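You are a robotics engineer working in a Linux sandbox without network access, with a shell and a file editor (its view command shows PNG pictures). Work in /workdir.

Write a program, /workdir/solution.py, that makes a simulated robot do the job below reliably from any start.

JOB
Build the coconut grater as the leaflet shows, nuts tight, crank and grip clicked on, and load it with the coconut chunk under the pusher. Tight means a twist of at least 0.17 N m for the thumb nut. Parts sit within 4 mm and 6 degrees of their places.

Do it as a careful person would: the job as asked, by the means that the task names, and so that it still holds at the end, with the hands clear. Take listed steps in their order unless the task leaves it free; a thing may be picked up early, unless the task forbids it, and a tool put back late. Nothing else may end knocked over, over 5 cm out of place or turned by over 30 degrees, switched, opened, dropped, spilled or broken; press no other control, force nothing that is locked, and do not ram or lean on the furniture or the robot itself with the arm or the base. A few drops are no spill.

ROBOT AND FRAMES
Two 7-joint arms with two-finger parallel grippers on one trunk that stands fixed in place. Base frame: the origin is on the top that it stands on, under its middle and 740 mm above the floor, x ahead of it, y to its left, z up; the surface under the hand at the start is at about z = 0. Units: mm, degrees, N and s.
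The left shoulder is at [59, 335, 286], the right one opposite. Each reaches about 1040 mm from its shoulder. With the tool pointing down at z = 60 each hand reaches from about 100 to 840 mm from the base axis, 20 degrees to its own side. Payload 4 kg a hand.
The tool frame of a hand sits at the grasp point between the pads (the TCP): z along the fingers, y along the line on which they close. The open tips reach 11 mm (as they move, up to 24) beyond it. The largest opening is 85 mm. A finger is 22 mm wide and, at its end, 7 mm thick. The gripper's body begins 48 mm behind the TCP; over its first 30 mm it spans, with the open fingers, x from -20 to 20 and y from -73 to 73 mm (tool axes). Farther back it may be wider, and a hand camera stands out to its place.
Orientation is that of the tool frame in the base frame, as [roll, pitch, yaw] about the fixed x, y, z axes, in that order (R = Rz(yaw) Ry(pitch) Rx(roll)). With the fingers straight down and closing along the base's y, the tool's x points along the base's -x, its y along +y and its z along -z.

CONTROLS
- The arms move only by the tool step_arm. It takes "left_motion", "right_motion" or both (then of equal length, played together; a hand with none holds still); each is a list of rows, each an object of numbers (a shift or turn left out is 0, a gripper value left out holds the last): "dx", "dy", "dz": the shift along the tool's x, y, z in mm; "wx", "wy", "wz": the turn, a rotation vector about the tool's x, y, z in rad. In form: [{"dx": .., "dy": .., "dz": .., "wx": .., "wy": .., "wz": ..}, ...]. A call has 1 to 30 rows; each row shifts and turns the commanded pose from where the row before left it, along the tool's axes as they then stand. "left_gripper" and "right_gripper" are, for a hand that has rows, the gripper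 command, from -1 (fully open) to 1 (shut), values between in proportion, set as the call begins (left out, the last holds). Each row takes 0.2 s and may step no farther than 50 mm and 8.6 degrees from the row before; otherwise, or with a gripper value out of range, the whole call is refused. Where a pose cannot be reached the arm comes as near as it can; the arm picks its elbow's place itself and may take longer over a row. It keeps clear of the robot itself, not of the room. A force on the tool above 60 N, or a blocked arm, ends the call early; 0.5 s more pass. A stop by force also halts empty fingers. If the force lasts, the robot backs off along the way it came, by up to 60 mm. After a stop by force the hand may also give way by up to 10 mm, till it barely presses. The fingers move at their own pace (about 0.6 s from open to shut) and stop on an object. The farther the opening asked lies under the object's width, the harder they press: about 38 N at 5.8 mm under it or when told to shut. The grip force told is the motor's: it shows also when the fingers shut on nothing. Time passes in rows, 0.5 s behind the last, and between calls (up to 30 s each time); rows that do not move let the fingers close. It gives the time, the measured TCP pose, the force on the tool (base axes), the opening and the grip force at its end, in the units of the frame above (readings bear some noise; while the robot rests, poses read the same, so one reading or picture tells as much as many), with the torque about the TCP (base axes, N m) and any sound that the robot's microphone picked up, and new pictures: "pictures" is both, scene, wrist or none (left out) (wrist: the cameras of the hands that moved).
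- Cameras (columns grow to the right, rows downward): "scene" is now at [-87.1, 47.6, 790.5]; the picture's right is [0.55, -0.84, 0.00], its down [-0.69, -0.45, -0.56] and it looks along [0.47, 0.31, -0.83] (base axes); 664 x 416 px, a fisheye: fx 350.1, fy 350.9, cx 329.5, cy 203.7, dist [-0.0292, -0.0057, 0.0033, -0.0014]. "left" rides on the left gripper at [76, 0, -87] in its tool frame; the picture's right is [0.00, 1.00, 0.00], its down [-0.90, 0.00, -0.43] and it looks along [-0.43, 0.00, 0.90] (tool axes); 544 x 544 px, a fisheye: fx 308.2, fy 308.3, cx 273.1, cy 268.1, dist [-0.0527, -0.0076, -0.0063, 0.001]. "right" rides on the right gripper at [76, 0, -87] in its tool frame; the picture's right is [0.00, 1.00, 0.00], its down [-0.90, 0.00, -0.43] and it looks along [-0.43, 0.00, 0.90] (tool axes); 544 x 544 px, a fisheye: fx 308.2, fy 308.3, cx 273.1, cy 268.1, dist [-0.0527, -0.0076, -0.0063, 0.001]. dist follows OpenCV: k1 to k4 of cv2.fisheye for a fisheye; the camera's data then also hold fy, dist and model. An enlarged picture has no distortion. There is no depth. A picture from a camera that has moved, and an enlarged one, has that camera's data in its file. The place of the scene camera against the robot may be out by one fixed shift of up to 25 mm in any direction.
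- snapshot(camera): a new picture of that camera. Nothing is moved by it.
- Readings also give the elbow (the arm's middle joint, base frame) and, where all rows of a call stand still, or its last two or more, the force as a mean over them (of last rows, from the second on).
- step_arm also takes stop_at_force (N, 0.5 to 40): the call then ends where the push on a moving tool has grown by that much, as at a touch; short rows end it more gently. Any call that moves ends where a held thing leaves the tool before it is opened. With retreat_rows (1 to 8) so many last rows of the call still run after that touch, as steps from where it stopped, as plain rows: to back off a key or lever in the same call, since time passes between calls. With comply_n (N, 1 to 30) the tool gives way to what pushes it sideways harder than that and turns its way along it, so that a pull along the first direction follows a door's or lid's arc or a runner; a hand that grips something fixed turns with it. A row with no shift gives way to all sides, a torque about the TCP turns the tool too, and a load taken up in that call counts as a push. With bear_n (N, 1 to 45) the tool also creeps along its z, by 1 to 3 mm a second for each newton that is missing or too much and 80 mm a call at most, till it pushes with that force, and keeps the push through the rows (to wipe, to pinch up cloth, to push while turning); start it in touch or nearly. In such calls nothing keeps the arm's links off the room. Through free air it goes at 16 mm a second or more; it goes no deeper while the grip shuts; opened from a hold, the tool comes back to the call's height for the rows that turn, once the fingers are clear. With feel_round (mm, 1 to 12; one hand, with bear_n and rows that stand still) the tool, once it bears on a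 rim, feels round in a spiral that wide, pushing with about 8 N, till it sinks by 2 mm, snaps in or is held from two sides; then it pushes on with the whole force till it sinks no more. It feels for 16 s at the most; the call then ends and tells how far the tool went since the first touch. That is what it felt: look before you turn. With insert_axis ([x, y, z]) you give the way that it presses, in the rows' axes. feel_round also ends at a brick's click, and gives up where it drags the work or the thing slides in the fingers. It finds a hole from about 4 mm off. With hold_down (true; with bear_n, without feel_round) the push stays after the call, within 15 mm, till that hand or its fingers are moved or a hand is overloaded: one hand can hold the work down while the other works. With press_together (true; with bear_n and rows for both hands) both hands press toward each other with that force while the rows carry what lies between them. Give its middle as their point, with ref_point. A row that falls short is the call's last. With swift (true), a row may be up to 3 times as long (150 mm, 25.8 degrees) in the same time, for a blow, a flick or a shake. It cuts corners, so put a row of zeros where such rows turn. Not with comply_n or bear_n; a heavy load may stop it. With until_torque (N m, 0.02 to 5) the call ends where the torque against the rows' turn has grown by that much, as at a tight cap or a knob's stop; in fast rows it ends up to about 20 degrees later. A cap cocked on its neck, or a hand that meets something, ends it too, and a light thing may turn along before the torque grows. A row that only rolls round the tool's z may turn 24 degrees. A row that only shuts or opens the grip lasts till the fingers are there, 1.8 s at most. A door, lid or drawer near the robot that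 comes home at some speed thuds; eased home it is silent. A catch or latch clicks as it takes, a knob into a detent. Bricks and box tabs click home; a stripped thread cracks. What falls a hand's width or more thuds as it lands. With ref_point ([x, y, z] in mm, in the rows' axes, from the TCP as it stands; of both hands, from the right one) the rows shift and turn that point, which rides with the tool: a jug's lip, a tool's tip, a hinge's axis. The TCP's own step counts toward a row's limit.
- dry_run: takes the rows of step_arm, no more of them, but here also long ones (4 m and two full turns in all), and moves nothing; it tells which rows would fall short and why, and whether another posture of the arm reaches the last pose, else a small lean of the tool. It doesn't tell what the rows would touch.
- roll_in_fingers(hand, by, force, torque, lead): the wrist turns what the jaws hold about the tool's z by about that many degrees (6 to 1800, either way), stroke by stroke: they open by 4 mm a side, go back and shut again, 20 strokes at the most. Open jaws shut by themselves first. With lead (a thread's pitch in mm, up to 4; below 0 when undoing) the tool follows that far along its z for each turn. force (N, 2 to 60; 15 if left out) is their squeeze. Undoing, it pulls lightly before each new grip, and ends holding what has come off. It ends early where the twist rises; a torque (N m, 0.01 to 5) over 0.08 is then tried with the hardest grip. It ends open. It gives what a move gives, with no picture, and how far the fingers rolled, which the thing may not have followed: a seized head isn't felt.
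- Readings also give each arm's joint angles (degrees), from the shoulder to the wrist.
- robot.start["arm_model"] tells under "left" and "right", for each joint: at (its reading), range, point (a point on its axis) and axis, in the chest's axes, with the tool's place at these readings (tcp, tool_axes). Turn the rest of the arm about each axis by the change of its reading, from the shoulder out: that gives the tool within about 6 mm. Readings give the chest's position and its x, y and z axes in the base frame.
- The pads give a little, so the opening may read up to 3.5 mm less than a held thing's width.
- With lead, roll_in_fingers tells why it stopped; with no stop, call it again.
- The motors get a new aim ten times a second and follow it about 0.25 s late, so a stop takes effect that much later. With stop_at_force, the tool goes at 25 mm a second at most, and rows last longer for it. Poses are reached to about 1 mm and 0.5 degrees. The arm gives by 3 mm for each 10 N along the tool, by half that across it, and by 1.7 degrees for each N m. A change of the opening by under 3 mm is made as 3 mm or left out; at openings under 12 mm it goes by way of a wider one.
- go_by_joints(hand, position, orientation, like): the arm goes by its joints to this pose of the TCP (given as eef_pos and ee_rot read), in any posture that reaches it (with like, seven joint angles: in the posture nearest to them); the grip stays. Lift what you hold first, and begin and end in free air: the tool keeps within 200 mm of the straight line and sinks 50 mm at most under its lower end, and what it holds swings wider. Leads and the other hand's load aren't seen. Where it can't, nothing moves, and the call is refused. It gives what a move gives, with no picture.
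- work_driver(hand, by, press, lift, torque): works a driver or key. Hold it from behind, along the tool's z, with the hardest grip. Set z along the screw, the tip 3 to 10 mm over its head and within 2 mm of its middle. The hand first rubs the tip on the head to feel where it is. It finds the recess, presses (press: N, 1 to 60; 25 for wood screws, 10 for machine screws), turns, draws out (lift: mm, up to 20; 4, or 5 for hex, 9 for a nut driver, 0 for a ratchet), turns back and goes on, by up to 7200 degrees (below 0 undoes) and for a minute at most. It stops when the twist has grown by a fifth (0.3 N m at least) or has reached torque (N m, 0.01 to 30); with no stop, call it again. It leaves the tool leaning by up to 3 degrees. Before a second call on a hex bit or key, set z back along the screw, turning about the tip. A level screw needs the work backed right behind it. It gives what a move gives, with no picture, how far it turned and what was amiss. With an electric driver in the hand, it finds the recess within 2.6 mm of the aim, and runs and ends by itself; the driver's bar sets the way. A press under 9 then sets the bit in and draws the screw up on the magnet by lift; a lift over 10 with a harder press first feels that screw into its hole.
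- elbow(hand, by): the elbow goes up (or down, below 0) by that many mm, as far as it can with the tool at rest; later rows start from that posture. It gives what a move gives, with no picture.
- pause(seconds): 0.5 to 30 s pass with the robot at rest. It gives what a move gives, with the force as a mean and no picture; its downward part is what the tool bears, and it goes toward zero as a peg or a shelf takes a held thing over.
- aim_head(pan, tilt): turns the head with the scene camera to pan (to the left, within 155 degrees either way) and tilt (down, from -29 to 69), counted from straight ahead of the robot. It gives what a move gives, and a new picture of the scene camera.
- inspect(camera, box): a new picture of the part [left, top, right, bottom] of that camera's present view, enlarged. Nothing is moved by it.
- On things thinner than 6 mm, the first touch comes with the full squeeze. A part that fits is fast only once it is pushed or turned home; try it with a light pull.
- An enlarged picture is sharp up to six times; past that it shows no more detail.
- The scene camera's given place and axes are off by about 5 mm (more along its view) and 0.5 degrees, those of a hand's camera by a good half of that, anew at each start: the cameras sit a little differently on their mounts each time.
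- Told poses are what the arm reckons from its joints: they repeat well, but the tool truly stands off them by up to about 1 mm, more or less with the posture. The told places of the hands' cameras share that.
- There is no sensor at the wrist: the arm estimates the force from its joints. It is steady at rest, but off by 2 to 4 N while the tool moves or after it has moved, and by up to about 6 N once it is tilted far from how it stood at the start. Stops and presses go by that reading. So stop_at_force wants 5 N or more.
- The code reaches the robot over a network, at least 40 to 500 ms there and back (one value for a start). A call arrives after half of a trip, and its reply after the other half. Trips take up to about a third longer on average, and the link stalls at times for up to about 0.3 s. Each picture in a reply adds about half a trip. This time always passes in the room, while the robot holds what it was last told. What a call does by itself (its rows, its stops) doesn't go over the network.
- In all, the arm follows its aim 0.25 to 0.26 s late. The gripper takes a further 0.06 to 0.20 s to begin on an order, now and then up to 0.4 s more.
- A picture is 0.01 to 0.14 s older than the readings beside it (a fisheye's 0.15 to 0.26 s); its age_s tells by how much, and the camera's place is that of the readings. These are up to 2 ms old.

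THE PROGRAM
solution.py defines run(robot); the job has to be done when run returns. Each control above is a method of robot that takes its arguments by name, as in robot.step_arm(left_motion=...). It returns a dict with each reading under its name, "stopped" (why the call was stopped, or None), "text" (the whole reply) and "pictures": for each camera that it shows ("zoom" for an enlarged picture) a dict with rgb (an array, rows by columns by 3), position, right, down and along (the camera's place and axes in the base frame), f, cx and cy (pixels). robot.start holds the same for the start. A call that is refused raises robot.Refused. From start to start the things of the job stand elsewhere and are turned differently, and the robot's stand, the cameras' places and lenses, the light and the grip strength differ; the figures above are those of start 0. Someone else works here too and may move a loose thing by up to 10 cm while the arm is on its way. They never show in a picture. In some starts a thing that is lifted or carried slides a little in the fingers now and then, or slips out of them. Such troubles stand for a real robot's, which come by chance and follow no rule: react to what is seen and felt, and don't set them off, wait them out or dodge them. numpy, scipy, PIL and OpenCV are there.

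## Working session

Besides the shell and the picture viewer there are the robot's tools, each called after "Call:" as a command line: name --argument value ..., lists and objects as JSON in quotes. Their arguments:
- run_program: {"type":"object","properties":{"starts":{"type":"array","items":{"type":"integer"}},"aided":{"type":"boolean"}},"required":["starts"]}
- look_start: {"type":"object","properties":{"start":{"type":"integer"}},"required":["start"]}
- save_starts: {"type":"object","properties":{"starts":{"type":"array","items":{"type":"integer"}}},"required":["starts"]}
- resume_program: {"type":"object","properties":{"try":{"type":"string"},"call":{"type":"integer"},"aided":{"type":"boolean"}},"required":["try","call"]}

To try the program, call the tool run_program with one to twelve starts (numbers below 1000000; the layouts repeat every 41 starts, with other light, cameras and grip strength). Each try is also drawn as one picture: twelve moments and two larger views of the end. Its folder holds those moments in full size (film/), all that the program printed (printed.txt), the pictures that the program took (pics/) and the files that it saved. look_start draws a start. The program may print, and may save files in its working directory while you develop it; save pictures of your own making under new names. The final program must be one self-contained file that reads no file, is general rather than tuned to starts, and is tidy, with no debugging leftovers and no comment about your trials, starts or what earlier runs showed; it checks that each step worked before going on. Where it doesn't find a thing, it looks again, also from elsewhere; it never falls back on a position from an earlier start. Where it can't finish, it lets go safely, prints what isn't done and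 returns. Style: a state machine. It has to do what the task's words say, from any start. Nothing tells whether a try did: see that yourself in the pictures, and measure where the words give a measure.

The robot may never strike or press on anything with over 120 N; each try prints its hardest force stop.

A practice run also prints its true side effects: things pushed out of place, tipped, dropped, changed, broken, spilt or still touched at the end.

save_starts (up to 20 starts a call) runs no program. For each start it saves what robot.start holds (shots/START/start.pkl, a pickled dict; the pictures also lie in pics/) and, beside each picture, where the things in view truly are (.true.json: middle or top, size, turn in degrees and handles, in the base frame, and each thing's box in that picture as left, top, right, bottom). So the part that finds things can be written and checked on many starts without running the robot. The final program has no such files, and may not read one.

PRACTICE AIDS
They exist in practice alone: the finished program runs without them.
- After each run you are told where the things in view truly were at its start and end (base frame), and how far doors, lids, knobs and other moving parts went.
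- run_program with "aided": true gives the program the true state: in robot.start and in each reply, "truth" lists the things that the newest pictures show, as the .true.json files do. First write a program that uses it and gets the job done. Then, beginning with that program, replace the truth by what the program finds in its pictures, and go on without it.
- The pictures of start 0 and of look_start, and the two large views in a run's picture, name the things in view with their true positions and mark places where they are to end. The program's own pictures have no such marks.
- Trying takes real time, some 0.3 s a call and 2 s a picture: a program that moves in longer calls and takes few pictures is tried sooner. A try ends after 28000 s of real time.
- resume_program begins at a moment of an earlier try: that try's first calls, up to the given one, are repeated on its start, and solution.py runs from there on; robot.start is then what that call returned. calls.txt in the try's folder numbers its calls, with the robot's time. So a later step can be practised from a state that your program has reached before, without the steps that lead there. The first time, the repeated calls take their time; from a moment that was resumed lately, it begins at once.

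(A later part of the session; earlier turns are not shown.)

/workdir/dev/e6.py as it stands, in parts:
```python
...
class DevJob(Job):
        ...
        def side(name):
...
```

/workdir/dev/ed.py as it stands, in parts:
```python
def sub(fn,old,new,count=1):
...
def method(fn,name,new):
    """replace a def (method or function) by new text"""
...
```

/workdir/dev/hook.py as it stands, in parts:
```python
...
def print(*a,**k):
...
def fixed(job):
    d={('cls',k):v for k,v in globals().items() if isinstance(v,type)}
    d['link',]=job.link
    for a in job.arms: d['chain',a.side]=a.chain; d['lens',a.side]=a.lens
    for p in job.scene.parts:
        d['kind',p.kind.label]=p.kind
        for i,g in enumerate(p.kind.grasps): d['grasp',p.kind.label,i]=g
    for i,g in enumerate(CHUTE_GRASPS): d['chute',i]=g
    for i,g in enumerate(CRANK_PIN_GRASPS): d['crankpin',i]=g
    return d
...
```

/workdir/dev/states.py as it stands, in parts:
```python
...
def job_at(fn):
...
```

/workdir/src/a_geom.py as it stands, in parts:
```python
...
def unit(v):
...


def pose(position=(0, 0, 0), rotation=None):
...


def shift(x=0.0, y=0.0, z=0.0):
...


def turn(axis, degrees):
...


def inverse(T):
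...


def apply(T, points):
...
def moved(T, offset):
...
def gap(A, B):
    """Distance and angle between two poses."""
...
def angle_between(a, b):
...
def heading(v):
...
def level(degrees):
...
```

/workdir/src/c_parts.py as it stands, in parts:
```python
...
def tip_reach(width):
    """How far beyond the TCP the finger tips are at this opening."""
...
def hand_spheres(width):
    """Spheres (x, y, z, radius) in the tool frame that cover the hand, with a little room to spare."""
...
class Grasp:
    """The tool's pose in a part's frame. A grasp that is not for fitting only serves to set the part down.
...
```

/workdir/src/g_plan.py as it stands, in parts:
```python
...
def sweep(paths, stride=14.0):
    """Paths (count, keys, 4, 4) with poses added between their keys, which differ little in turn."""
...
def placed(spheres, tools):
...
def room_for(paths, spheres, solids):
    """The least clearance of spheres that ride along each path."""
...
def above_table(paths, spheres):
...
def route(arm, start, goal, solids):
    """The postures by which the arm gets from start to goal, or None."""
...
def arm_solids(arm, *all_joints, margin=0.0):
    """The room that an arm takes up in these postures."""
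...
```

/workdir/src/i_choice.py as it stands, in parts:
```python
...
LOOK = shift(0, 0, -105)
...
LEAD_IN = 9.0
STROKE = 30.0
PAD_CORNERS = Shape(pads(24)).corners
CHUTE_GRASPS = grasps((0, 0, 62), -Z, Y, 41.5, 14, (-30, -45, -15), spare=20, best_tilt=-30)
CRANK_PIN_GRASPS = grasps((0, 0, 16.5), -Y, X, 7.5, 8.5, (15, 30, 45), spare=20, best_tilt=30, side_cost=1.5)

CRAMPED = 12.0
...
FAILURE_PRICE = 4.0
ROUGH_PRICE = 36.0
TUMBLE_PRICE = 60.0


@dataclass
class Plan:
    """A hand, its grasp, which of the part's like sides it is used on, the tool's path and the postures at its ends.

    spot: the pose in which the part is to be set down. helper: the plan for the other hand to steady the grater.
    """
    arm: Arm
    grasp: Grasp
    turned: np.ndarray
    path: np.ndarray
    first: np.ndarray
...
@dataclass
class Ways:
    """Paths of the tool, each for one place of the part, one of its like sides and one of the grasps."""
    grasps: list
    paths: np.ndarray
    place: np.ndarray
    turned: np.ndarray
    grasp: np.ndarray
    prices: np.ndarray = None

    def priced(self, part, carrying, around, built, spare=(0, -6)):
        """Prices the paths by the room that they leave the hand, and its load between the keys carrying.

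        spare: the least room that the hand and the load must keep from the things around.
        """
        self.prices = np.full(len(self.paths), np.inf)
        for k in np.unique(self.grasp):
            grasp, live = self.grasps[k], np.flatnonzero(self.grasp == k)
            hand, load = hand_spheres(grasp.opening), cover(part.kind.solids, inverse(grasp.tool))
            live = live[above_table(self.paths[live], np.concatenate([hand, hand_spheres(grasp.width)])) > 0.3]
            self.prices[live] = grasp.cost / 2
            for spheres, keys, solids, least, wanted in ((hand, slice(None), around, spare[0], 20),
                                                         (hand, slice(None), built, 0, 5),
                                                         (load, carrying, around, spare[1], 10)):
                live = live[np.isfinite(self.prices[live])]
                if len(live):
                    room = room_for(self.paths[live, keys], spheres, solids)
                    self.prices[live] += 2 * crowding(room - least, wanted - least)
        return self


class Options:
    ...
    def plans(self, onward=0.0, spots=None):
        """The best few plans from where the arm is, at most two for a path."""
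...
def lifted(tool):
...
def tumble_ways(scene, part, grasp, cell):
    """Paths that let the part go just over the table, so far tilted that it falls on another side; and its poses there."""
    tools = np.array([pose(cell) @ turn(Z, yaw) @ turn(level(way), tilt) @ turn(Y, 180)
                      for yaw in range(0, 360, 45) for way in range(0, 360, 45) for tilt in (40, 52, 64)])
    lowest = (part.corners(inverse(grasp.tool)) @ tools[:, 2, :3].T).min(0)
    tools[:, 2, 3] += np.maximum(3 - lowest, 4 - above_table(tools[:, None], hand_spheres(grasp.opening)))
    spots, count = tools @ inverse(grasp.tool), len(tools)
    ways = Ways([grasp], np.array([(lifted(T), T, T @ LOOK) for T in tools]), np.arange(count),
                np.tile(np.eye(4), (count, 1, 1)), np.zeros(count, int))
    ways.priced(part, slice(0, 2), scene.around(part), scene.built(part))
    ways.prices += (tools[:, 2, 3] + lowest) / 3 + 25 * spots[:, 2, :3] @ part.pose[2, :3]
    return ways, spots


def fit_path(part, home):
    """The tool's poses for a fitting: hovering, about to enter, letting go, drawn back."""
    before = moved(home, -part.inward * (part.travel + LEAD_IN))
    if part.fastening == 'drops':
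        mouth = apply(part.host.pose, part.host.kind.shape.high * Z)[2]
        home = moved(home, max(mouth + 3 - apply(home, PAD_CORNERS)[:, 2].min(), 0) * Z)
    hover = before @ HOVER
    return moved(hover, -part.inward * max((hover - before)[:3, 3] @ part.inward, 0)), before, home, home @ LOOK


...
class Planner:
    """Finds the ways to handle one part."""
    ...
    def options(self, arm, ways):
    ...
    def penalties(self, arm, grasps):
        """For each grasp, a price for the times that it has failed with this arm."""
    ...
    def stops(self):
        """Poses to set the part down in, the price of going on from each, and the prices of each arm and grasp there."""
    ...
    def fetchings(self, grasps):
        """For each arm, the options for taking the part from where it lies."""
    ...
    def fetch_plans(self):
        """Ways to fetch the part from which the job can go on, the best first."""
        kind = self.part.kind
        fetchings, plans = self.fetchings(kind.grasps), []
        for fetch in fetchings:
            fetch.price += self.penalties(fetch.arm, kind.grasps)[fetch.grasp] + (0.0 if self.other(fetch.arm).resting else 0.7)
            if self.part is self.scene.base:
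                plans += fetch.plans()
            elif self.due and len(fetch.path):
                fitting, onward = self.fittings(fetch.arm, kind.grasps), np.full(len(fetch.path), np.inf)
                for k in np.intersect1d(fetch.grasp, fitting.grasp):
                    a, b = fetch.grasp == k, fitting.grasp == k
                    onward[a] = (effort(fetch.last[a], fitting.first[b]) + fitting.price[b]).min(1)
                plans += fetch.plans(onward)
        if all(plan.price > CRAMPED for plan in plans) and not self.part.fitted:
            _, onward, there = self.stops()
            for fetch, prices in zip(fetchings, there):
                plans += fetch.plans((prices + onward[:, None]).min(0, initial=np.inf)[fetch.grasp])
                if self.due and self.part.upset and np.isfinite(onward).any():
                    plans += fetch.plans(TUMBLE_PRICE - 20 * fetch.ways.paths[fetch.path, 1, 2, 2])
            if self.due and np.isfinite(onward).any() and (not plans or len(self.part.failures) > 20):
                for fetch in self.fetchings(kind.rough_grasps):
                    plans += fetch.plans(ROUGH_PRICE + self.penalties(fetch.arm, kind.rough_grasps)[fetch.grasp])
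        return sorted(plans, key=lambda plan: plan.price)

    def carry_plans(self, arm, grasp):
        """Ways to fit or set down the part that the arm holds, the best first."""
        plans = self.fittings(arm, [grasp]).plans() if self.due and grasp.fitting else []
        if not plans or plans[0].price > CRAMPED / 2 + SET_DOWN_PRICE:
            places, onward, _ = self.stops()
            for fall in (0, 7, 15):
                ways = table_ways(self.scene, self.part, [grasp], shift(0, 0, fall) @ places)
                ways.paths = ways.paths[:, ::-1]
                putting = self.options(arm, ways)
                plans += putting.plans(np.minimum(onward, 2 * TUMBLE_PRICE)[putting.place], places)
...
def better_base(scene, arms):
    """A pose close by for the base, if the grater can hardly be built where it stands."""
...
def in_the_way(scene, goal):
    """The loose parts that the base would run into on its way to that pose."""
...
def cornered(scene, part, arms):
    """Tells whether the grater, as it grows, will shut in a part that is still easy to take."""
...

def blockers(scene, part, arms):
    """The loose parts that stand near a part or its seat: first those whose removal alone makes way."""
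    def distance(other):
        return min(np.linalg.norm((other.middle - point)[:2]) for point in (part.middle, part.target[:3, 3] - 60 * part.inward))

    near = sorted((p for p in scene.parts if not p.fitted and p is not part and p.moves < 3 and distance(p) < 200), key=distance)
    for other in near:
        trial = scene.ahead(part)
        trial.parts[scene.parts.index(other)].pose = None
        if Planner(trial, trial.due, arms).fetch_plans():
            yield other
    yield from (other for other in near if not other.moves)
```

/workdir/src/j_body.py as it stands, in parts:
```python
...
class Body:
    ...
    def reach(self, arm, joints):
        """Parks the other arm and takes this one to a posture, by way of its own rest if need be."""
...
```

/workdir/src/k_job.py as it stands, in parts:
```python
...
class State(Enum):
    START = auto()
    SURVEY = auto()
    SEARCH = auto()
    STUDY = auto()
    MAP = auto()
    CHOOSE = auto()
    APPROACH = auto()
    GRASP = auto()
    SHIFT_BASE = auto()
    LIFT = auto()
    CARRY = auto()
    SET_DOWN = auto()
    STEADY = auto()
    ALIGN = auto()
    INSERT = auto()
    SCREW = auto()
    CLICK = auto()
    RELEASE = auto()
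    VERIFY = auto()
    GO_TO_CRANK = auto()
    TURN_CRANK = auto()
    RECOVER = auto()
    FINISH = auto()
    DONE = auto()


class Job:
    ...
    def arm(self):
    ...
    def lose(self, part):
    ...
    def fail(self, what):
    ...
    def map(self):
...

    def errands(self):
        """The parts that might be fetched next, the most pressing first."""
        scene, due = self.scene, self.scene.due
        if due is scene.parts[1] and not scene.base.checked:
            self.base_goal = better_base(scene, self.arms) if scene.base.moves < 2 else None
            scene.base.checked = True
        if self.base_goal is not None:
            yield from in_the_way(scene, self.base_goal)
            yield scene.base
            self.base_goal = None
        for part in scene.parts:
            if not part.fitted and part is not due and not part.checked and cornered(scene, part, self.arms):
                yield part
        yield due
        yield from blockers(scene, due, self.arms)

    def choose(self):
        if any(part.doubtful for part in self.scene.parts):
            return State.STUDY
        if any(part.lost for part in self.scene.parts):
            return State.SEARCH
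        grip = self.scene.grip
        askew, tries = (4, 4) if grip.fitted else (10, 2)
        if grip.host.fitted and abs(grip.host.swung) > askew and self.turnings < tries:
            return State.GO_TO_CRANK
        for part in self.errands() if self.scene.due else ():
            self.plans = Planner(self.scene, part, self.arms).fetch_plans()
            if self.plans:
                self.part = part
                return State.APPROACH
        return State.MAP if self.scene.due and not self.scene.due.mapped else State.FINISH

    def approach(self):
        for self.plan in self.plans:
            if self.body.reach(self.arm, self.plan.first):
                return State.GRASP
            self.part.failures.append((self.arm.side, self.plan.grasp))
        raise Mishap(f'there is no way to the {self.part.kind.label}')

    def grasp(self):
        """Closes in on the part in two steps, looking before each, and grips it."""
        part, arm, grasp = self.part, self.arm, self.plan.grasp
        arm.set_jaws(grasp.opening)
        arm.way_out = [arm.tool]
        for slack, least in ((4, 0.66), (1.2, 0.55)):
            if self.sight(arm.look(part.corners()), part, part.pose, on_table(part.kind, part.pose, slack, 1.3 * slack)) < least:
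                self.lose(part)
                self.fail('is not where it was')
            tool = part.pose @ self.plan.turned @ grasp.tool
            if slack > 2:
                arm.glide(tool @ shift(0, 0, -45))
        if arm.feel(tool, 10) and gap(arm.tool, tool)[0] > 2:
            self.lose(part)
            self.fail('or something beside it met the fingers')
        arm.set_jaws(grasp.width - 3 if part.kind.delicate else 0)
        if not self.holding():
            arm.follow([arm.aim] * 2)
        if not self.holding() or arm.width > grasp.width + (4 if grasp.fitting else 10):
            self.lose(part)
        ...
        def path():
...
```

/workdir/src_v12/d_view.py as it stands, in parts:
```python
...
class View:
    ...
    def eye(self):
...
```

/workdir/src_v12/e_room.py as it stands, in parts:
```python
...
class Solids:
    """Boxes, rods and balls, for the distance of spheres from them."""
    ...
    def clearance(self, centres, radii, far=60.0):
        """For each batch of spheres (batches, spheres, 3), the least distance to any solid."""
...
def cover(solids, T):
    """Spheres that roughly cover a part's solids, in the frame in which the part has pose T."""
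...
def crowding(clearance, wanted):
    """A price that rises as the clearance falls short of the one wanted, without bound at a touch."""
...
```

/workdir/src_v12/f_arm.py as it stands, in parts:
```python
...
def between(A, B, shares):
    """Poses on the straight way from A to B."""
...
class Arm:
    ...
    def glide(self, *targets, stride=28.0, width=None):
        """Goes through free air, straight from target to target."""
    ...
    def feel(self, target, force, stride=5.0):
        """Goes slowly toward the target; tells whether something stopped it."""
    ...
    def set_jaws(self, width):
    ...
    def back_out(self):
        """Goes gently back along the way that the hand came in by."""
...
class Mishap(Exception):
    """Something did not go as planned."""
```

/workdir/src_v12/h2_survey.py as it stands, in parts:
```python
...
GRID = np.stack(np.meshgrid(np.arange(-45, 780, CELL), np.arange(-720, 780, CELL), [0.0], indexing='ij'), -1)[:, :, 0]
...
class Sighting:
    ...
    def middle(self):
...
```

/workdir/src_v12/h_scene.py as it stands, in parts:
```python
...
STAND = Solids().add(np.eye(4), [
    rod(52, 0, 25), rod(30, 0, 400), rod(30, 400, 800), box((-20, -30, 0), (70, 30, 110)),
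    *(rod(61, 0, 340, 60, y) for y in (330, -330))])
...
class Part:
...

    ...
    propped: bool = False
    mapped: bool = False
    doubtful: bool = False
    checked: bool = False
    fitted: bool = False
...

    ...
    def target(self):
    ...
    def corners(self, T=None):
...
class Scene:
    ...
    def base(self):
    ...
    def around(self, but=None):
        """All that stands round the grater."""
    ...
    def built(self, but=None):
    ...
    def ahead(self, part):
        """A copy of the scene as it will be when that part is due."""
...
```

```bash
cd /workdir && export OMP_NUM_THREADS=1; sed -n 22,94p src/a_geom.py | grep -n "def \|\"\"\"" ; sed -n 85,152p src/e_room.py; cat > dev/t68.py <<'E'
exec(open('/workdir/dev/states.py').read())
np.set_printoptions(precision=0,suppress=True,linewidth=200)
NUDGE=60.0
SHUT=Grasp(np.eye(4),0.0,0.0,0.0,False)
def nudge_ways(scene, part):
    """Paths on which the shut fingers come down beside the part and push it toward where there is more room."""
    hand, solids = hand_spheres(0), scene.around(part) + scene.built(part)
    load, body = cover(part.kind.solids, part.pose), scene.solids(lambda p: p is part)
    turns = np.array([turn(level(way), tilt) @ turn(Z, roll) @ turn(Y, 180) for roll in range(0, 360, 45)
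                      for way, tilt in [(0, 0)] + [(w, t) for w in range(0, 360, 45) for t in (22, 42, 60)]])
    turns = turns @ shift(0, 0, 4 - tip_reach(0))
    floor = np.maximum(part.corners()[:, 2].min(),0) + 1.5 - above_table(turns[:, None], hand)
    paths, prices = [], []
    for way in map(level, range(0, 360, 30)):
        track = np.array([[np.eye(4), pose(NUDGE * way)]])
        here, along, there = (room_for(T, load, solids)[0] for T in (track[:, [0, 0]], track, track[:, [1, 1]]))
        if along < min(here, 0) - 3: continue
        gain = solids.clearance((part.middle + NUDGE * way)[None, None] + np.array([0, 60, 150])[:, None] * Z, np.zeros(3), 200)[0] \
            - 0.25 * np.linalg.norm((part.middle + NUDGE * way - (340, 0, 0))[:2])
        start = part.middle + way * (((part.corners() - part.middle) @ way).min() - 14)
        for z in (0, part.middle[2]):
            for T, lowest in zip(turns, floor):
                T = moved(T, (*start[:2], max(lowest, z)))
                end = moved(T, (NUDGE + 8) * way)
                paths.append((T @ LOOK, T, end, moved(end, -10 * way) @ LOOK)); prices.append(-gain / 5 + max(lowest, z) / 10)
    if not paths: return None
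    paths, prices = np.array(paths), np.array(prices); prices-=prices.min()
    prices += crowding(room_for(paths[:, :2], hand, body), 4)
    live = np.isfinite(prices)
    prices[live] += 2 * crowding(room_for(paths[live], hand, solids), 12)
    count = len(paths)
    return Ways([SHUT], paths, np.zeros(count, int), np.tile(np.eye(4), (count, 1, 1)), np.zeros(count, int), prices)
def first_routed(sc,pl,plans):
    for k,p in enumerate(plans[:8]):
        other=pl.other(p.arm); solids=sc.around()+sc.built()+arm_solids(other,other.rest)
        if route(p.arm,p.arm.rest,p.first,solids) is not None: return p
def attempt(sc,part,arms):
    out=[]; t=time.time()
    for n in range(5):
        pl=Planner(sc,part,arms); plans=sorted([p for f in pl.fetchings(part.kind.grasps) for p in f.plans()],key=lambda p:p.price)
        p=first_routed(sc,pl,plans)
        if p: out.append('OK %.0f'%p.price); break
        ways=nudge_ways(sc,part); plans=sorted([p for a in arms for p in pl.options(a,ways).plans()],key=lambda p:p.price) if ways else []
        p=first_routed(sc,pl,plans)
        if not p: out.append('NONE %d'%len(plans)); break
        way=unit((p.path[2]-p.path[1])[:3,3]); part.pose=moved(part.pose,NUDGE*way); out.append('%s%.0f:%.0f t%.0f z%.0f'%(p.arm.side[0],p.price,heading(way),angle_between(p.path[1][:3,2],-Z),apply(p.path[1],(0,0,20))[2]))
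    return out,'%.0fs'%(time.time()-t)
for fn,i,T in sum([pickle.load(open('/tmp/fails_%s.pkl'%m,'rb')) for m in ('moved','dropped')],[]):
    job=job_at(fn); arms=job.arms
    for a in arms: job.link.readings[a.side+'_joint angles']=np.degrees(a.rest)
    sc=job.scene.ahead(job.scene.parts[i]); part=sc.parts[i]; part.pose=T; part.failures=[]
    for p in sc.parts:
        if not p.fitted and p is not part and np.linalg.norm(p.middle-part.middle)<200: p.pose=None
    print(part.kind.label,part.middle,*attempt(sc,part,arms),flush=True)
for fn in ['runs/050_start15/state_0248_CHOOSE.pkl']+[sorted(glob.glob('runs/049_start%d/state_*_CHOOSE.pkl'%s))[-1] for s in (18,26)]:
    job=job_at(fn); part=job.scene.due; print(fn,part.kind.label,part.middle,*attempt(job.scene,part,job.arms),flush=True)
E
python3 dev/t68.py
```

```text
4:def pose(position=(0, 0, 0), rotation=None):
12:def shift(x=0.0, y=0.0, z=0.0):
16:def turn(axis, degrees):
20:def inverse(T):
24:def apply(T, points):
28:def moved(T, offset):
32:def from_twist(twist):
36:def to_twist(T):
40:def gap(A, B):
41:    """Distance and angle between two poses."""
46:def angle_between(a, b):
50:def heading(v):
54:def wrap(degrees):
58:def swing(a, b):
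59:    """The least turn that takes direction a to direction b."""
63:def tool_pose(position, fingers, camera_side):
64:    """A tool pose from the way its fingers point and the side that its camera is on."""
70:def level(degrees):


class Solids:
    """Boxes, rods and balls, for the distance of spheres from them."""

    def __init__(self, entries=(), balls=()):
        self.entries, self.balls = list(entries), list(balls)

    def add(self, T, solids):
        self.entries += [(T @ shift(*middle), half, radius) for middle, half, radius in solids]
        return self

    def __add__(self, other):
        return Solids(self.entries + other.entries, self.balls + other.balls)

    def hulls(self):
        """The corners of a convex body round each solid."""
        signs = np.array([(a, b, c) for a in (-1, 1) for b in (-1, 1) for c in (-1, 1)])
        prism = np.array([level(angle) + c * Z for angle in range(0, 360, 30) for c in (-1, 1)])
        return [apply(T, half * (prism if radius else signs)) for T, half, radius in self.entries] \
            + [ball[:3] + ball[3] * prism for ball in self.balls]

    def clearance(self, centres, radii, far=60.0):
        """For each batch of spheres (batches, spheres, 3), the least distance to any solid."""
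        least = np.full(len(centres), float(far))
        if not len(centres):
            return least
        centres = centres.astype(np.float32)
        low, high = centres.min(1) - radii.max() - far, centres.max(1) + radii.max() + far
        for T, half, radius in self.entries:
            extent = np.abs(T[:3, :3]) @ half
            near = np.flatnonzero(((high > T[:3, 3] - extent) & (low < T[:3, 3] + extent)).all(1))
            if not len(near):
                continue
            local = np.abs((centres[near] - T[:3, 3].astype(np.float32)) @ T[:3, :3].astype(np.float32))
            if radius:
                across = np.hypot(local[..., 0], local[..., 1]) - radius
            else:
                a, b = local[..., 0] - half[0], local[..., 1] - half[1]
                across = np.hypot(np.maximum(a, 0), np.maximum(b, 0)) + np.minimum(np.maximum(a, b), 0)
            along = local[..., 2] - half[2]
            distance = np.hypot(np.maximum(across, 0), np.maximum(along, 0)) + np.minimum(np.maximum(across, along), 0)
            least[near] = np.minimum(least[near], (distance - radii).min(1))
        for ball in self.balls:
            near = np.flatnonzero(((high > ball[:3] - ball[3]) & (low < ball[:3] + ball[3])).all(1))
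            distance = np.linalg.norm(centres[near] - ball[:3].astype(np.float32), axis=2) - ball[3]
            least[near] = np.minimum(least[near], (distance - radii).min(1))
        return least


def cover(solids, T):
    """Spheres that roughly cover a part's solids, in the frame in which the part has pose T."""
    balls = []
    for middle, half, round_radius in solids:
        radius = max(half.min(), 6.0)
        spans = [np.linspace(-r, r, math.ceil(r / radius) + 1) if r > 0.5 else [0] for r in half - radius]
        points = np.stack(np.meshgrid(*spans), -1).reshape(-1, 3).astype(float)
        if round_radius > radius:
            points[:, :2] /= np.maximum(np.linalg.norm(points[:, :2], axis=1, keepdims=True) / (round_radius - radius), 1)
        balls += [(*p, 1.15 * radius) for p in apply(T, points + middle)]
    return np.array(balls)


def crowding(clearance, wanted):
    """A price that rises as the clearance falls short of the one wanted, without bound at a touch."""
    return np.where(clearance > 0, 3 * np.maximum(1 - clearance / wanted, 0) ** 2, np.inf)


lock pin [550. 204.   9.] ['l3:-90 t0 z5', 'l3:-90 t0 z5', 'OK 7'] 4s
lock pin [127. 271.   9.] ['l9:-90 t60 z16', 'OK 5'] 2s
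feed hood [120. 463.  39.] ['r12:180 t42 z8', 'NONE 0'] 2s
post [326. 168.  14.] ['l9:-150 t60 z41', 'OK 2'] 3s
feed hood [214. 383.  28.] ['r6:-30 t22 z28', 'l1:-120 t42 z7', 'OK 2'] 8s
crank grip [574. 274.  11.] ['l13:-90 t22 z11', 'OK 7'] 3s
drum cradle [111. 514.  33.] ['l7:180 t42 z7', 'l3:180 t60 z12', 'l2:-150 t60 z12', 'l8:30 t22 z6', 'l2:-150 t60 z12'] 32s
crank [469. -18.  10.] ['l4:150 t22 z6', 'OK 2'] 3s
thumb nut [336. 339.  11.] ['l4:180 t22 z6', 'OK 2'] 7s
feed hood [163. 390.  38.] ['r17:-90 t42 z38', 'l7:-60 t60 z38', 'OK 4'] 3s
crank [ 342. -156.   10.] ['NONE 0'] 1s
feed hood [274. 351.  39.] ['l1:-120 t42 z7', 'OK 2'] 4s
catch bowl [488. 511.  34.] ['l15:180 t42 z7', 'l14:180 t22 z8', 'l8:180 t42 z7', 'l4:180 t42 z7', 'l9:180 t22 z34'] 6s
catch bowl [509. 561.  34.] ['l8:-120 t22 z34', 'l2:-120 t0 z5', 'l1:90 t22 z8', 'l2:-90 t22 z8', 'l1:90 t22 z8'] 15s
catch bowl [377. 433.  34.] ['l3:90 t22 z34', 'l1:150 t22 z8', 'l1:180 t22 z8', 'l1:-150 t42 z7', 'l2:180 t42 z7'] 15s
lock pin [298. 274.  36.] ['l4:-150 t42 z36', 'OK 1'] 3s
thumb nut [337. 228.  12.] ['l7:180 t22 z12', 'OK 1'] 3s
runs/050_start15/state_0248_CHOOSE.pkl feed hood [122. 436.  39.] ['r12:180 t42 z7', 'NONE 0'] 1s
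runs/049_start18/state_0649_CHOOSE.pkl crank grip [ 353. -158.   11.] ['NONE 0'] 2s
runs/049_start26/state_0239_CHOOSE.pkl grater drum [  -0. -264.   25.] ['r7:60 t42 z7', 'l3:60 t42 z7', 'OK 2'] 47s
```

```bash
cd /workdir && export OMP_NUM_THREADS=1; cat > /tmp/ed5.py <<'E'
exec(open('/workdir/dev/ed.py').read())
sub('i_choice.py','''ROUGH_PRICE = 36.0
''','''NUDGE_PRICE = 6.0
''')
sub('i_choice.py','''STROKE = 30.0
''','''STROKE = 30.0
NUDGE = 60.0
SHUT = Grasp(np.eye(4), 0.0, 0.0, 0.0)
''')
sub('i_choice.py','''def fit_path(part, home):''','''def nudge_ways(scene, part):
    """Paths on which the shut fingers come down beside the part and push it toward where there is more room."""
    hand, solids, corners = hand_spheres(0), scene.around(part) + scene.built(part), part.corners()
    load, (bottom, top) = cover(part.kind.solids, part.pose), np.percentile(corners[:, 2], (0, 100))
    tools = np.array([turn(level(way), tilt) @ turn(Z, roll) @ turn(Y, 180) @ shift(0, 0, 4 - tip_reach(0))
                      for way, tilt in [(0, 0)] + [(way, tilt) for way in range(0, 360, 45) for tilt in (22, 42, 60)]
                      for roll in range(0, 360, 45)])
    lowest = max(bottom, 0) + 1.5 - above_table(tools[:, None], hand)

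    def merit(spot):
        room = solids.clearance((spot + np.array([0, 60, 150])[:, None] * Z)[None], np.zeros(3), 120)[0]
        return room - 0.25 * np.linalg.norm(spot[:2] - (340, 0)) - 1.5 * max(170 - spot[0], 0)

    paths, prices = [], []
    for way in map(level, range(0, 360, 30)):
        gain = merit(part.middle + NUDGE * way) - merit(part.middle)
        here, along = room_for(np.array([(np.eye(4), pose(reach * way)) for reach in (0, NUDGE)]), load, solids)
        for z in np.arange(top - 12, bottom - 18, -30) if gain > -5 and along > min(here, 0) - 3 else ():
            start = part.middle + way * (((corners[corners[:, 2] > z - 20] - part.middle) @ way).min() - 14)
            for T in map(moved, tools, [(*start[:2], max(z, least)) for least in lowest]):
                paths.append((T @ LOOK, T, moved(T, (NUDGE + 8) * way), moved(T, NUDGE * way) @ LOOK))
                prices.append((NUDGE - gain) / 8 + max(z, 0) / 15)
    paths, count = np.reshape(paths, (-1, 4, 4, 4)), len(paths)
    if count:
        prices += crowding(room_for(paths[:, :2], hand, scene.solids(lambda p: p is part)), 4)
        prices += 2 * crowding(room_for(paths, hand, solids), 12)
    return Ways([SHUT], paths, np.zeros(count, int), np.tile(np.eye(4), (count, 1, 1)), np.zeros(count, int), np.array(prices))


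def fit_path(part, home):''')
sub('i_choice.py','''            if self.due and np.isfinite(onward).any() and (not plans or len(self.part.failures) > 20):
                for fetch in self.fetchings(kind.rough_grasps):
                    plans += fetch.plans(ROUGH_PRICE + self.penalties(fetch.arm, kind.rough_grasps)[fetch.grasp])
        return sorted(plans, key=lambda plan: plan.price)
''','''        return sorted(plans, key=lambda plan: plan.price)

    def rescue_plans(self):
        """Ways to get a cornered part into the open, by a rough grasp or a nudge, if it could be fitted from there."""
        if self.part.moves > 8 or not np.isfinite(self.stops()[1]).any():
            return []
        grasps, nudges = self.part.kind.rough_grasps, nudge_ways(self.scene, self.part)
        plans = [plan for fetch in self.fetchings(grasps) for plan in fetch.plans(self.penalties(fetch.arm, grasps)[fetch.grasp])]
        plans += [plan for arm in self.arms for plan in self.options(arm, nudges).plans(NUDGE_PRICE + self.penalties(arm, [SHUT]))]
        return sorted(plans, key=lambda plan: plan.price)
''')
sub('i_choice.py','''        if all(plan.price > CRAMPED for plan in plans) and not self.part.fitted:
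''','''        cramped = all(plan.price > CRAMPED for plan in plans)
        if cramped and not self.part.fitted and any(len(fetch.path) for fetch in fetchings):
''')
s=open('/workdir/src/i_choice.py').read(); i=s.index('def blockers(')
open('/workdir/src/i_choice.py','w').write(s[:i]+'''def neighbours(scene, part):
    """The loose parts that stand near a part or its seat, the nearest first."""
    def distance(other):
        return min(np.linalg.norm((other.middle - point)[:2]) for point in (part.middle, part.target[:3, 3] - 60 * part.inward))

    return sorted((p for p in scene.parts if not p.fitted and p is not part and p.moves < 3 and distance(p) < 200), key=distance)


def blockers(scene, part, arms):
    """The neighbours whose removal alone makes way for a part."""
    for other in neighbours(scene, part):
        trial = scene.ahead(part)
        trial.parts[scene.parts.index(other)].pose = None
        if Planner(trial, trial.due, arms).fetch_plans():
            yield other


''')
method('k_job.py','errands','''    def errands(self):
        """The parts that might be moved next, each with the plans for it, the most pressing first."""
        scene, due = self.scene, self.scene.due

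        def fetch(parts):
            return ((part, Planner(scene, part, self.arms).fetch_plans()) for part in parts)

        if due is scene.parts[1] and not scene.base.checked:
            self.base_goal = better_base(scene, self.arms) if scene.base.moves < 2 else None
            scene.base.checked = True
        if self.base_goal is not None:
            yield from fetch(in_the_way(scene, self.base_goal) + [scene.base])
            self.base_goal = None
        yield from fetch(p for p in scene.parts if not (p.fitted or p is due or p.checked) and cornered(scene, p, self.arms))
        if not due.unreached:
            yield from fetch([due])
            yield from fetch(blockers(scene, due, self.arms))
        yield due, Planner(scene, due, self.arms).rescue_plans()
        if due.mapped:
            yield from fetch([due] * due.unreached + [p for p in neighbours(scene, due) if not p.moves])
''')
sub('k_job.py','''        for part in self.errands() if self.scene.due else ():
            self.plans = Planner(self.scene, part, self.arms).fetch_plans()
            if self.plans:
''','''        for part, self.plans in self.errands() if self.scene.due else ():
            if self.plans:
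''')
method('k_job.py','approach','''    def approach(self):
        for self.plan in self.plans:
            if self.body.reach(self.arm, self.plan.first):
                self.part.unreached = False
                return State.NUDGE if self.plan.grasp is SHUT else State.GRASP
            self.part.failures.append((self.arm.side, self.plan.grasp))
        self.part.unreached = not self.part.unreached
        raise Mishap(f'there is no way to the {self.part.kind.label}')

    def nudge(self):
        """Pushes a cornered part a short way out with the fingers shut."""
        part, arm = self.part, self.arm
        _, start, end, _ = self.plan.path
        part.moves += 1
        self.lose(part)
        arm.set_jaws(0)
        arm.way_out = [arm.tool]
        arm.glide(start @ shift(0, 0, -45))
        if arm.feel(start, 8) and gap(arm.tool, start)[0] > 3:
            self.fail('or something beside it met the fingers')
        arm.feel(end, 12, 4)
        part.pose = moved(part.pose, (arm.tool - start)[:3, 3])
        arm.way_out = [between(arm.tool, start, [0.1])[0] @ LOOK]
        arm.back_out()
        return State.CHOOSE
''')
sub('k_job.py','''    GRASP = auto()
''','''    NUDGE = auto()
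    GRASP = auto()
''')
sub('h_scene.py','''    mapped: bool = False
''','''    mapped: bool = False
    unreached: bool = False
''')
E
python3 /tmp/ed5.py; sed -i "s/    for i,g in enumerate(CHUTE_GRASPS): d\['chute',i\]=g/    d['shut',]=SHUT\n&/" dev/hook.py
cat > dev/t68.py <<'E'
exec(open('/workdir/dev/states.py').read())
np.set_printoptions(precision=0,suppress=True,linewidth=200)
def first_routed(sc,pl,plans):
    for k,p in enumerate(plans[:16]):
        other=pl.other(p.arm); solids=sc.around()+sc.built()+arm_solids(other,other.rest)
        if route(p.arm,p.arm.rest,p.first,solids) is not None: return p
def attempt(sc,part,arms):
    out=[]; t=time.time()
    for n in range(5):
        pl=Planner(sc,part,arms); plans=sorted([p for f in pl.fetchings(part.kind.grasps) for p in f.plans()],key=lambda p:p.price)
        p=first_routed(sc,pl,plans)
        if p: out.append('OK %.0f'%p.price); break
        plans=pl.rescue_plans(); p=first_routed(sc,pl,plans)
        if not p: out.append('NONE %d'%len(plans)); break
        if p.grasp is not SHUT: out.append('ROUGH %s%.0f skew %.0f'%(p.arm.side[0],p.price,gap(p.grasp.settling,np.eye(4))[1])); break
        way=unit((p.path[2]-p.path[1])[:3,3]); part.pose=moved(part.pose,NUDGE*way); out.append('%s%.0f:%.0f t%.0f z%.0f'%(p.arm.side[0],p.price,heading(way),angle_between(p.path[1][:3,2],-Z),apply(p.path[1],(0,0,20))[2]))
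    return out,'%.0fs'%(time.time()-t)
for fn,i,T in sum([pickle.load(open('/tmp/fails_%s.pkl'%m,'rb')) for m in sys.argv[1:]],[]):
    job=job_at(fn); arms=job.arms
    for a in arms: job.link.readings[a.side+'_joint angles']=np.degrees(a.rest)
    sc=job.scene.ahead(job.scene.parts[i]); part=sc.parts[i]; part.pose=T; part.failures=[]
    for p in sc.parts:
        if not p.fitted and p is not part and np.linalg.norm(p.middle-part.middle)<200: p.pose=None
    print(part.kind.label,part.middle,*attempt(sc,part,arms),flush=True)
for fn in (['runs/050_start15/state_0248_CHOOSE.pkl']+[sorted(glob.glob('runs/049_start%d/state_*_CHOOSE.pkl'%s))[-1] for s in (18,26)])*('moved' in sys.argv):
    job=job_at(fn); part=job.scene.due; print(fn,part.kind.label,part.middle,*attempt(job.scene,part,job.arms),flush=True)
E
(python3 dev/t68.py moved >/tmp/o1.txt 2>&1 &); python3 dev/t68.py dropped; sleep 10; cat /tmp/o1.txt
```

```text
post [326. 168.  14.] ['ROUGH r6 skew 16'] 7s
feed hood [214. 383.  28.] ['ROUGH l5 skew 16'] 7s
crank grip [574. 274.  11.] ['l20:-90 t22 z12', 'OK 7'] 9s
drum cradle [111. 514.  33.] ['r21:60 t60 z52', 'ROUGH r7 skew 16'] 32s
crank [469. -18.  10.] ['ROUGH r5 skew 20'] 6s
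thumb nut [336. 339.  11.] ['ROUGH l2 skew 0'] 7s
feed hood [163. 390.  38.] ['ROUGH r10 skew 16'] 9s
crank [ 342. -156.   10.] ['NONE 0'] 3s
feed hood [274. 351.  39.] ['ROUGH l1 skew 0'] 11s
catch bowl [488. 511.  34.] ['ROUGH l6 skew 0'] 6s
catch bowl [509. 561.  34.] ['ROUGH l7 skew 16'] 5s
catch bowl [377. 433.  34.] ['ROUGH l1 skew 0'] 9s
lock pin [298. 274.  36.] ['r11:180 t22 z29', 'OK 2'] 6s
thumb nut [337. 228.  12.] ['ROUGH r5 skew 20'] 6s
lock pin [550. 204.   9.] ['l13:-90 t0 z6', 'l13:-90 t0 z6', 'OK 7'] 5s
lock pin [127. 271.   9.] ['l2:30 t60 z41', 'OK 4'] 3s
feed hood [120. 463.  39.] ['ROUGH r12 skew 16'] 7s
runs/050_start15/state_0248_CHOOSE.pkl feed hood [122. 436.  39.] ['NONE 0'] 6s
runs/049_start18/state_0649_CHOOSE.pkl crank grip [ 353. -158.   11.] ['ROUGH r9 skew 20'] 9s
runs/049_start26/state_0239_CHOOSE.pkl grater drum [  -0. -264.   25.] ['OK 7'] 20s
```

```bash
cd /workdir && export OMP_NUM_THREADS=1; cat > /tmp/ed6.py <<'E'
exec(open('/workdir/dev/ed.py').read())
sub('i_choice.py','''            for T in map(moved, tools, [(*start[:2], max(z, least)) for least in lowest]):
''','''            for T in (moved(T, (*start[:2], max(z, least))) for T, least in zip(tools, lowest) if least < top - 5):
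''')
E
python3 /tmp/ed6.py; cat > /tmp/t.py <<'E'
exec(open('/workdir/dev/states.py').read())
np.set_printoptions(precision=0,suppress=True,linewidth=200)
job=job_at('runs/050_start15/state_0248_CHOOSE.pkl'); sc=job.scene; part=sc.due
w=nudge_ways(sc,part); hand=hand_spheres(0)
h=np.array([heading((p[2]-p[1])[:3,3]) for p in w.paths]).round()
own=room_for(w.paths[:,:2],hand,sc.solids(lambda p:p is part)); rest=room_for(w.paths,hand,sc.around(part)+sc.built())
for a in np.unique(h):
    k=h==a; print(a,k.sum(),np.isfinite(w.prices[k]).sum(),'best',np.minimum(own,rest)[k].max())
pl=Planner(sc,part,job.arms)
for a in job.arms: print(len(pl.options(a,w).path))
print([ (T[:3,3],h) for T,h,r in sc.furniture.entries[:2]], [(T[:3,3],h) for T,h,r in sc.clutter.entries if np.linalg.norm(T[:3,3]-part.middle)<250])
E
python3 /tmp/t.py
```

```text
-30.0 600 0 best -6.734519958496094
0.0 600 0 best -4.341461181640625
0
0
[(array([100., 600., 750.]), array([1000.,  100.,  850.])), (array([ 100., -632.,  750.]), array([1000.,  100.,  850.]))] []
```

```bash
cd /workdir && export OMP_NUM_THREADS=1; cat > /tmp/ed7.py <<'E'
exec(open('/workdir/dev/ed.py').read())
sub('i_choice.py','''[(way, tilt) for way in range(0, 360, 45) for tilt in (22, 42, 60)]
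                      for roll in range(0, 360, 45)])''','''[(way, tilt) for way in range(0, 360, 30) for tilt in (22, 42, 60)]
                      for roll in range(0, 360, 30)])''')
sub('i_choice.py','''    paths, count = np.reshape(paths, (-1, 4, 4, 4)), len(paths)
    if count:
        prices += crowding(room_for(paths[:, :2], hand, scene.solids(lambda p: p is part)), 4)
        prices += 2 * crowding(room_for(paths, hand, solids), 12)
    return Ways([SHUT], paths, np.zeros(count, int), np.tile(np.eye(4), (count, 1, 1)), np.zeros(count, int), np.array(prices))
''','''    paths, prices, body = np.reshape(paths, (-1, 4, 4, 4)), np.array(prices), scene.solids(lambda p: p is part)
    for keys, things, wanted in (([1, 1], solids, 12), ([0, 1], body, 4), ([0, 1, 2, 3], solids, 12)):
        live = np.isfinite(prices)
        if live.any():
            prices[live] += crowding(room_for(paths[live][:, keys], hand, things), wanted)
    return plain_ways([SHUT], paths, np.zeros(len(paths), int), prices=prices)
''')
s=open('/workdir/src/i_choice.py').read()
import re
print([l for l in s.split('\n') if 'Ways(' in l])
E
python3 /tmp/ed7.py; grep -n "Ways(" -A1 src/i_choice.py
```

```text
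['    ways = Ways(grasps, np.reshape(paths, (-1, 3, 4, 4)), place, turned[side, grasp], grasp)', '    ways = Ways([grasp], np.array([(lifted(T), T, T @ LOOK) for T in tools]), np.arange(count),', '    ways = Ways(grasps, paths, np.zeros(len(paths), int), turns[side], grasp)', '    ways = Ways(CHUTE_GRASPS, paths, np.zeros(count, int), np.tile(np.eye(4), (count, 1, 1)), np.arange(count))', '    ways = Ways(grasps, paths, np.zeros(len(paths), int), turns[side], grasp)']
123:    ways = Ways(grasps, np.reshape(paths, (-1, 3, 4, 4)), place, turned[side, grasp], grasp)
124-    around, load = scene.around(part), cover(part.kind.solids, part.pose)
--
136:    ways = Ways([grasp], np.array([(lifted(T), T, T @ LOOK) for T in tools]), np.arange(count),
137-                np.tile(np.eye(4), (count, 1, 1)), np.zeros(count, int))
--
188:    ways = Ways(grasps, paths, np.zeros(len(paths), int), turns[side], grasp)
189-    ways.priced(part, slice(0, 3), scene.around(part) + beside, scene.built(part), (4, 4))
--
200:    ways = Ways(CHUTE_GRASPS, paths, np.zeros(count, int), np.tile(np.eye(4), (count, 1, 1)), np.arange(count))
201-    ways.priced(hood, slice(0, 2), scene.around(part), Solids())
--
221:    ways = Ways(grasps, paths, np.zeros(len(paths), int), turns[side], grasp)
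222-    built = scene.built(crank).add(crank.pose, crank.kind.solids[:1])
```

```bash
cd /workdir && export OMP_NUM_THREADS=1; cat > /tmp/ed8.py <<'E'
exec(open('/workdir/dev/ed.py').read())
sub('i_choice.py','''@dataclass
class Ways:
    """Paths of the tool, each for one place of the part, one of its like sides and one of the grasps."""
    grasps: list
    paths: np.ndarray
    place: np.ndarray
    turned: np.ndarray
    grasp: np.ndarray
    prices: np.ndarray = None
''','''class Ways:
    """Paths of the tool, each for one of the grasps, one of the part's like sides and one of its places."""

    def __init__(self, grasps, paths, grasp=0, turned=np.eye(4), place=0, prices=None):
        self.grasps, self.paths, self.prices = grasps, paths, prices
        self.grasp, self.place = np.broadcast_to(grasp, len(paths)), np.broadcast_to(place, len(paths))
        self.turned = np.broadcast_to(turned, (len(paths), 4, 4))
''')
sub('i_choice.py','''np.reshape(paths, (-1, 3, 4, 4)), place, turned[side, grasp], grasp)''','''np.reshape(paths, (-1, 3, 4, 4)), grasp, turned[side, grasp], place)''')
sub('i_choice.py','''    spots, count = tools @ inverse(grasp.tool), len(tools)
    ways = Ways([grasp], np.array([(lifted(T), T, T @ LOOK) for T in tools]), np.arange(count),
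                np.tile(np.eye(4), (count, 1, 1)), np.zeros(count, int))
''','''    spots = tools @ inverse(grasp.tool)
    ways = Ways([grasp], np.array([(lifted(T), T, T @ LOOK) for T in tools]), place=np.arange(len(tools)))
''')
s=open('/workdir/src/i_choice.py').read()
s=s.replace("Ways(grasps, paths, np.zeros(len(paths), int), turns[side], grasp)","Ways(grasps, paths, grasp, turns[side])")
s=s.replace("""    count = len(paths)
    ways = Ways(CHUTE_GRASPS, paths, np.zeros(count, int), np.tile(np.eye(4), (count, 1, 1)), np.arange(count))""","""    ways = Ways(CHUTE_GRASPS, paths, np.arange(len(paths)))""")
s=s.replace("plain_ways([SHUT], paths, np.zeros(len(paths), int), prices=prices)","Ways([SHUT], paths, prices=prices)")
open('/workdir/src/i_choice.py','w').write(s)
E
python3 /tmp/ed8.py; (python3 dev/t68.py moved >/tmp/o1.txt 2>&1 &); python3 dev/t68.py dropped; sleep 5; cat /tmp/o1.txt
```

```text
post [326. 168.  14.] ['ROUGH r6 skew 16'] 5s
feed hood [214. 383.  28.] ['ROUGH l5 skew 16'] 5s
crank grip [574. 274.  11.] ['l19:-90 t0 z12', 'OK 7'] 8s
drum cradle [111. 514.  33.] ['r17:-60 t60 z52', 'OK 8'] 23s
crank [469. -18.  10.] ['ROUGH r5 skew 20'] 5s
thumb nut [336. 339.  11.] ['ROUGH l2 skew 0'] 7s
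feed hood [163. 390.  38.] ['ROUGH r10 skew 16'] 6s
crank [ 342. -156.   10.] ['NONE 0'] 3s
feed hood [274. 351.  39.] ['ROUGH l1 skew 0'] 13s
catch bowl [488. 511.  34.] ['ROUGH l6 skew 0'] 5s
catch bowl [509. 561.  34.] ['ROUGH l7 skew 16'] 5s
catch bowl [377. 433.  34.] ['ROUGH l1 skew 0'] 12s
lock pin [298. 274.  36.] ['r11:180 t22 z29', 'OK 2'] 7s
thumb nut [337. 228.  12.] ['ROUGH r5 skew 20'] 4s
lock pin [550. 204.   9.] ['l13:-90 t0 z6', 'l13:-90 t0 z6', 'OK 7'] 5s
lock pin [127. 271.   9.] ['l3:30 t60 z12', 'OK 4'] 2s
feed hood [120. 463.  39.] ['ROUGH r12 skew 16'] 7s
runs/050_start15/state_0248_CHOOSE.pkl feed hood [122. 436.  39.] ['NONE 0'] 6s
runs/049_start18/state_0649_CHOOSE.pkl crank grip [ 353. -158.   11.] ['ROUGH r9 skew 20'] 6s
runs/049_start26/state_0239_CHOOSE.pkl grater drum [  -0. -264.   25.] ['OK 7'] 21s
```

```bash
cd /workdir && export OMP_NUM_THREADS=1; python3 /tmp/t.py; cat >> /tmp/t.py <<'E'
k=np.argsort(-np.minimum(own,rest))[:5]
for i in k:
    p=w.paths[i]; c=placed(hand,sweep(p[None]))[0]
    f=lambda s:(s.clearance(c.transpose(1,0,2)[:, :, :].reshape(-1,1,3),np.zeros(1)).reshape(len(hand),-1).min(1)-hand[:,3])
    print(h[i],p[1][:3,3],p[1][:3,2]*100,p[1][:3,0]*100,own[i],rest[i],'stand',f(STAND).min(),hand[f(STAND).argmin()],'wall',f(Solids(sc.furniture.entries[:1])).min(),hand[f(Solids(sc.furniture.entries[:1])).argmin()])
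print(GRID[sc.area][:,1].max())
E
python3 /tmp/t.py | tail -6
```

```text
-30.0 1332 0 best -1.9283294677734375
0.0 1332 0 best -3.114758465115983
0
0
[(array([100., 600., 750.]), array([1000.,  100.,  850.])), (array([ 100., -632.,  750.]), array([1000.,  100.,  850.]))] []
-30.0 [ 92. 453.  84.] [-32.  19. -93.] [ 45. -83. -32.] -0.7429809262796727 -1.9283294677734375 stand -1.9283294677734375 [  6.  58. -72.  10.] wall 8.4754638671875 [ -38.    0. -105.   26.]
0.0 [ 88. 436.  84.] [-37.   0. -93.] [ 46. -87. -19.] -3.114758465115983 1.0117416381835938 stand 1.0117416381835938 [  6.  58. -72.  10.] wall 5.24957275390625 [ -38.    0. -105.   26.]
0.0 [ 27. 436.  22.] [ 87.  -0. -50.] [-25. -87. -43.] 14.213979723851162 -3.1838836669921875 stand -3.1838836669921875 [  88.    0. -104.   25.] wall 5.24957275390625 [ -38.    0. -105.   26.]
0.0 [ 88. 436.  84.] [-37.   0. -93.] [-93.  -0.  37.] -0.2447894994526023 -4.341461181640625 stand -2.7287826538085938 [  6. -58. -72.  10.] wall -4.341461181640625 [ -6.  58. -72.  10.]
0.0 [ 88. 436.  84.] [-37.   0. -93.] [ 93.  -0. -37.] -0.2447894994526023 -4.341461181640625 stand -2.7287826538085938 [ -6.  58. -72.  10.] wall -4.341461181640625 [ -6. -58. -72.  10.]
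483.0
```

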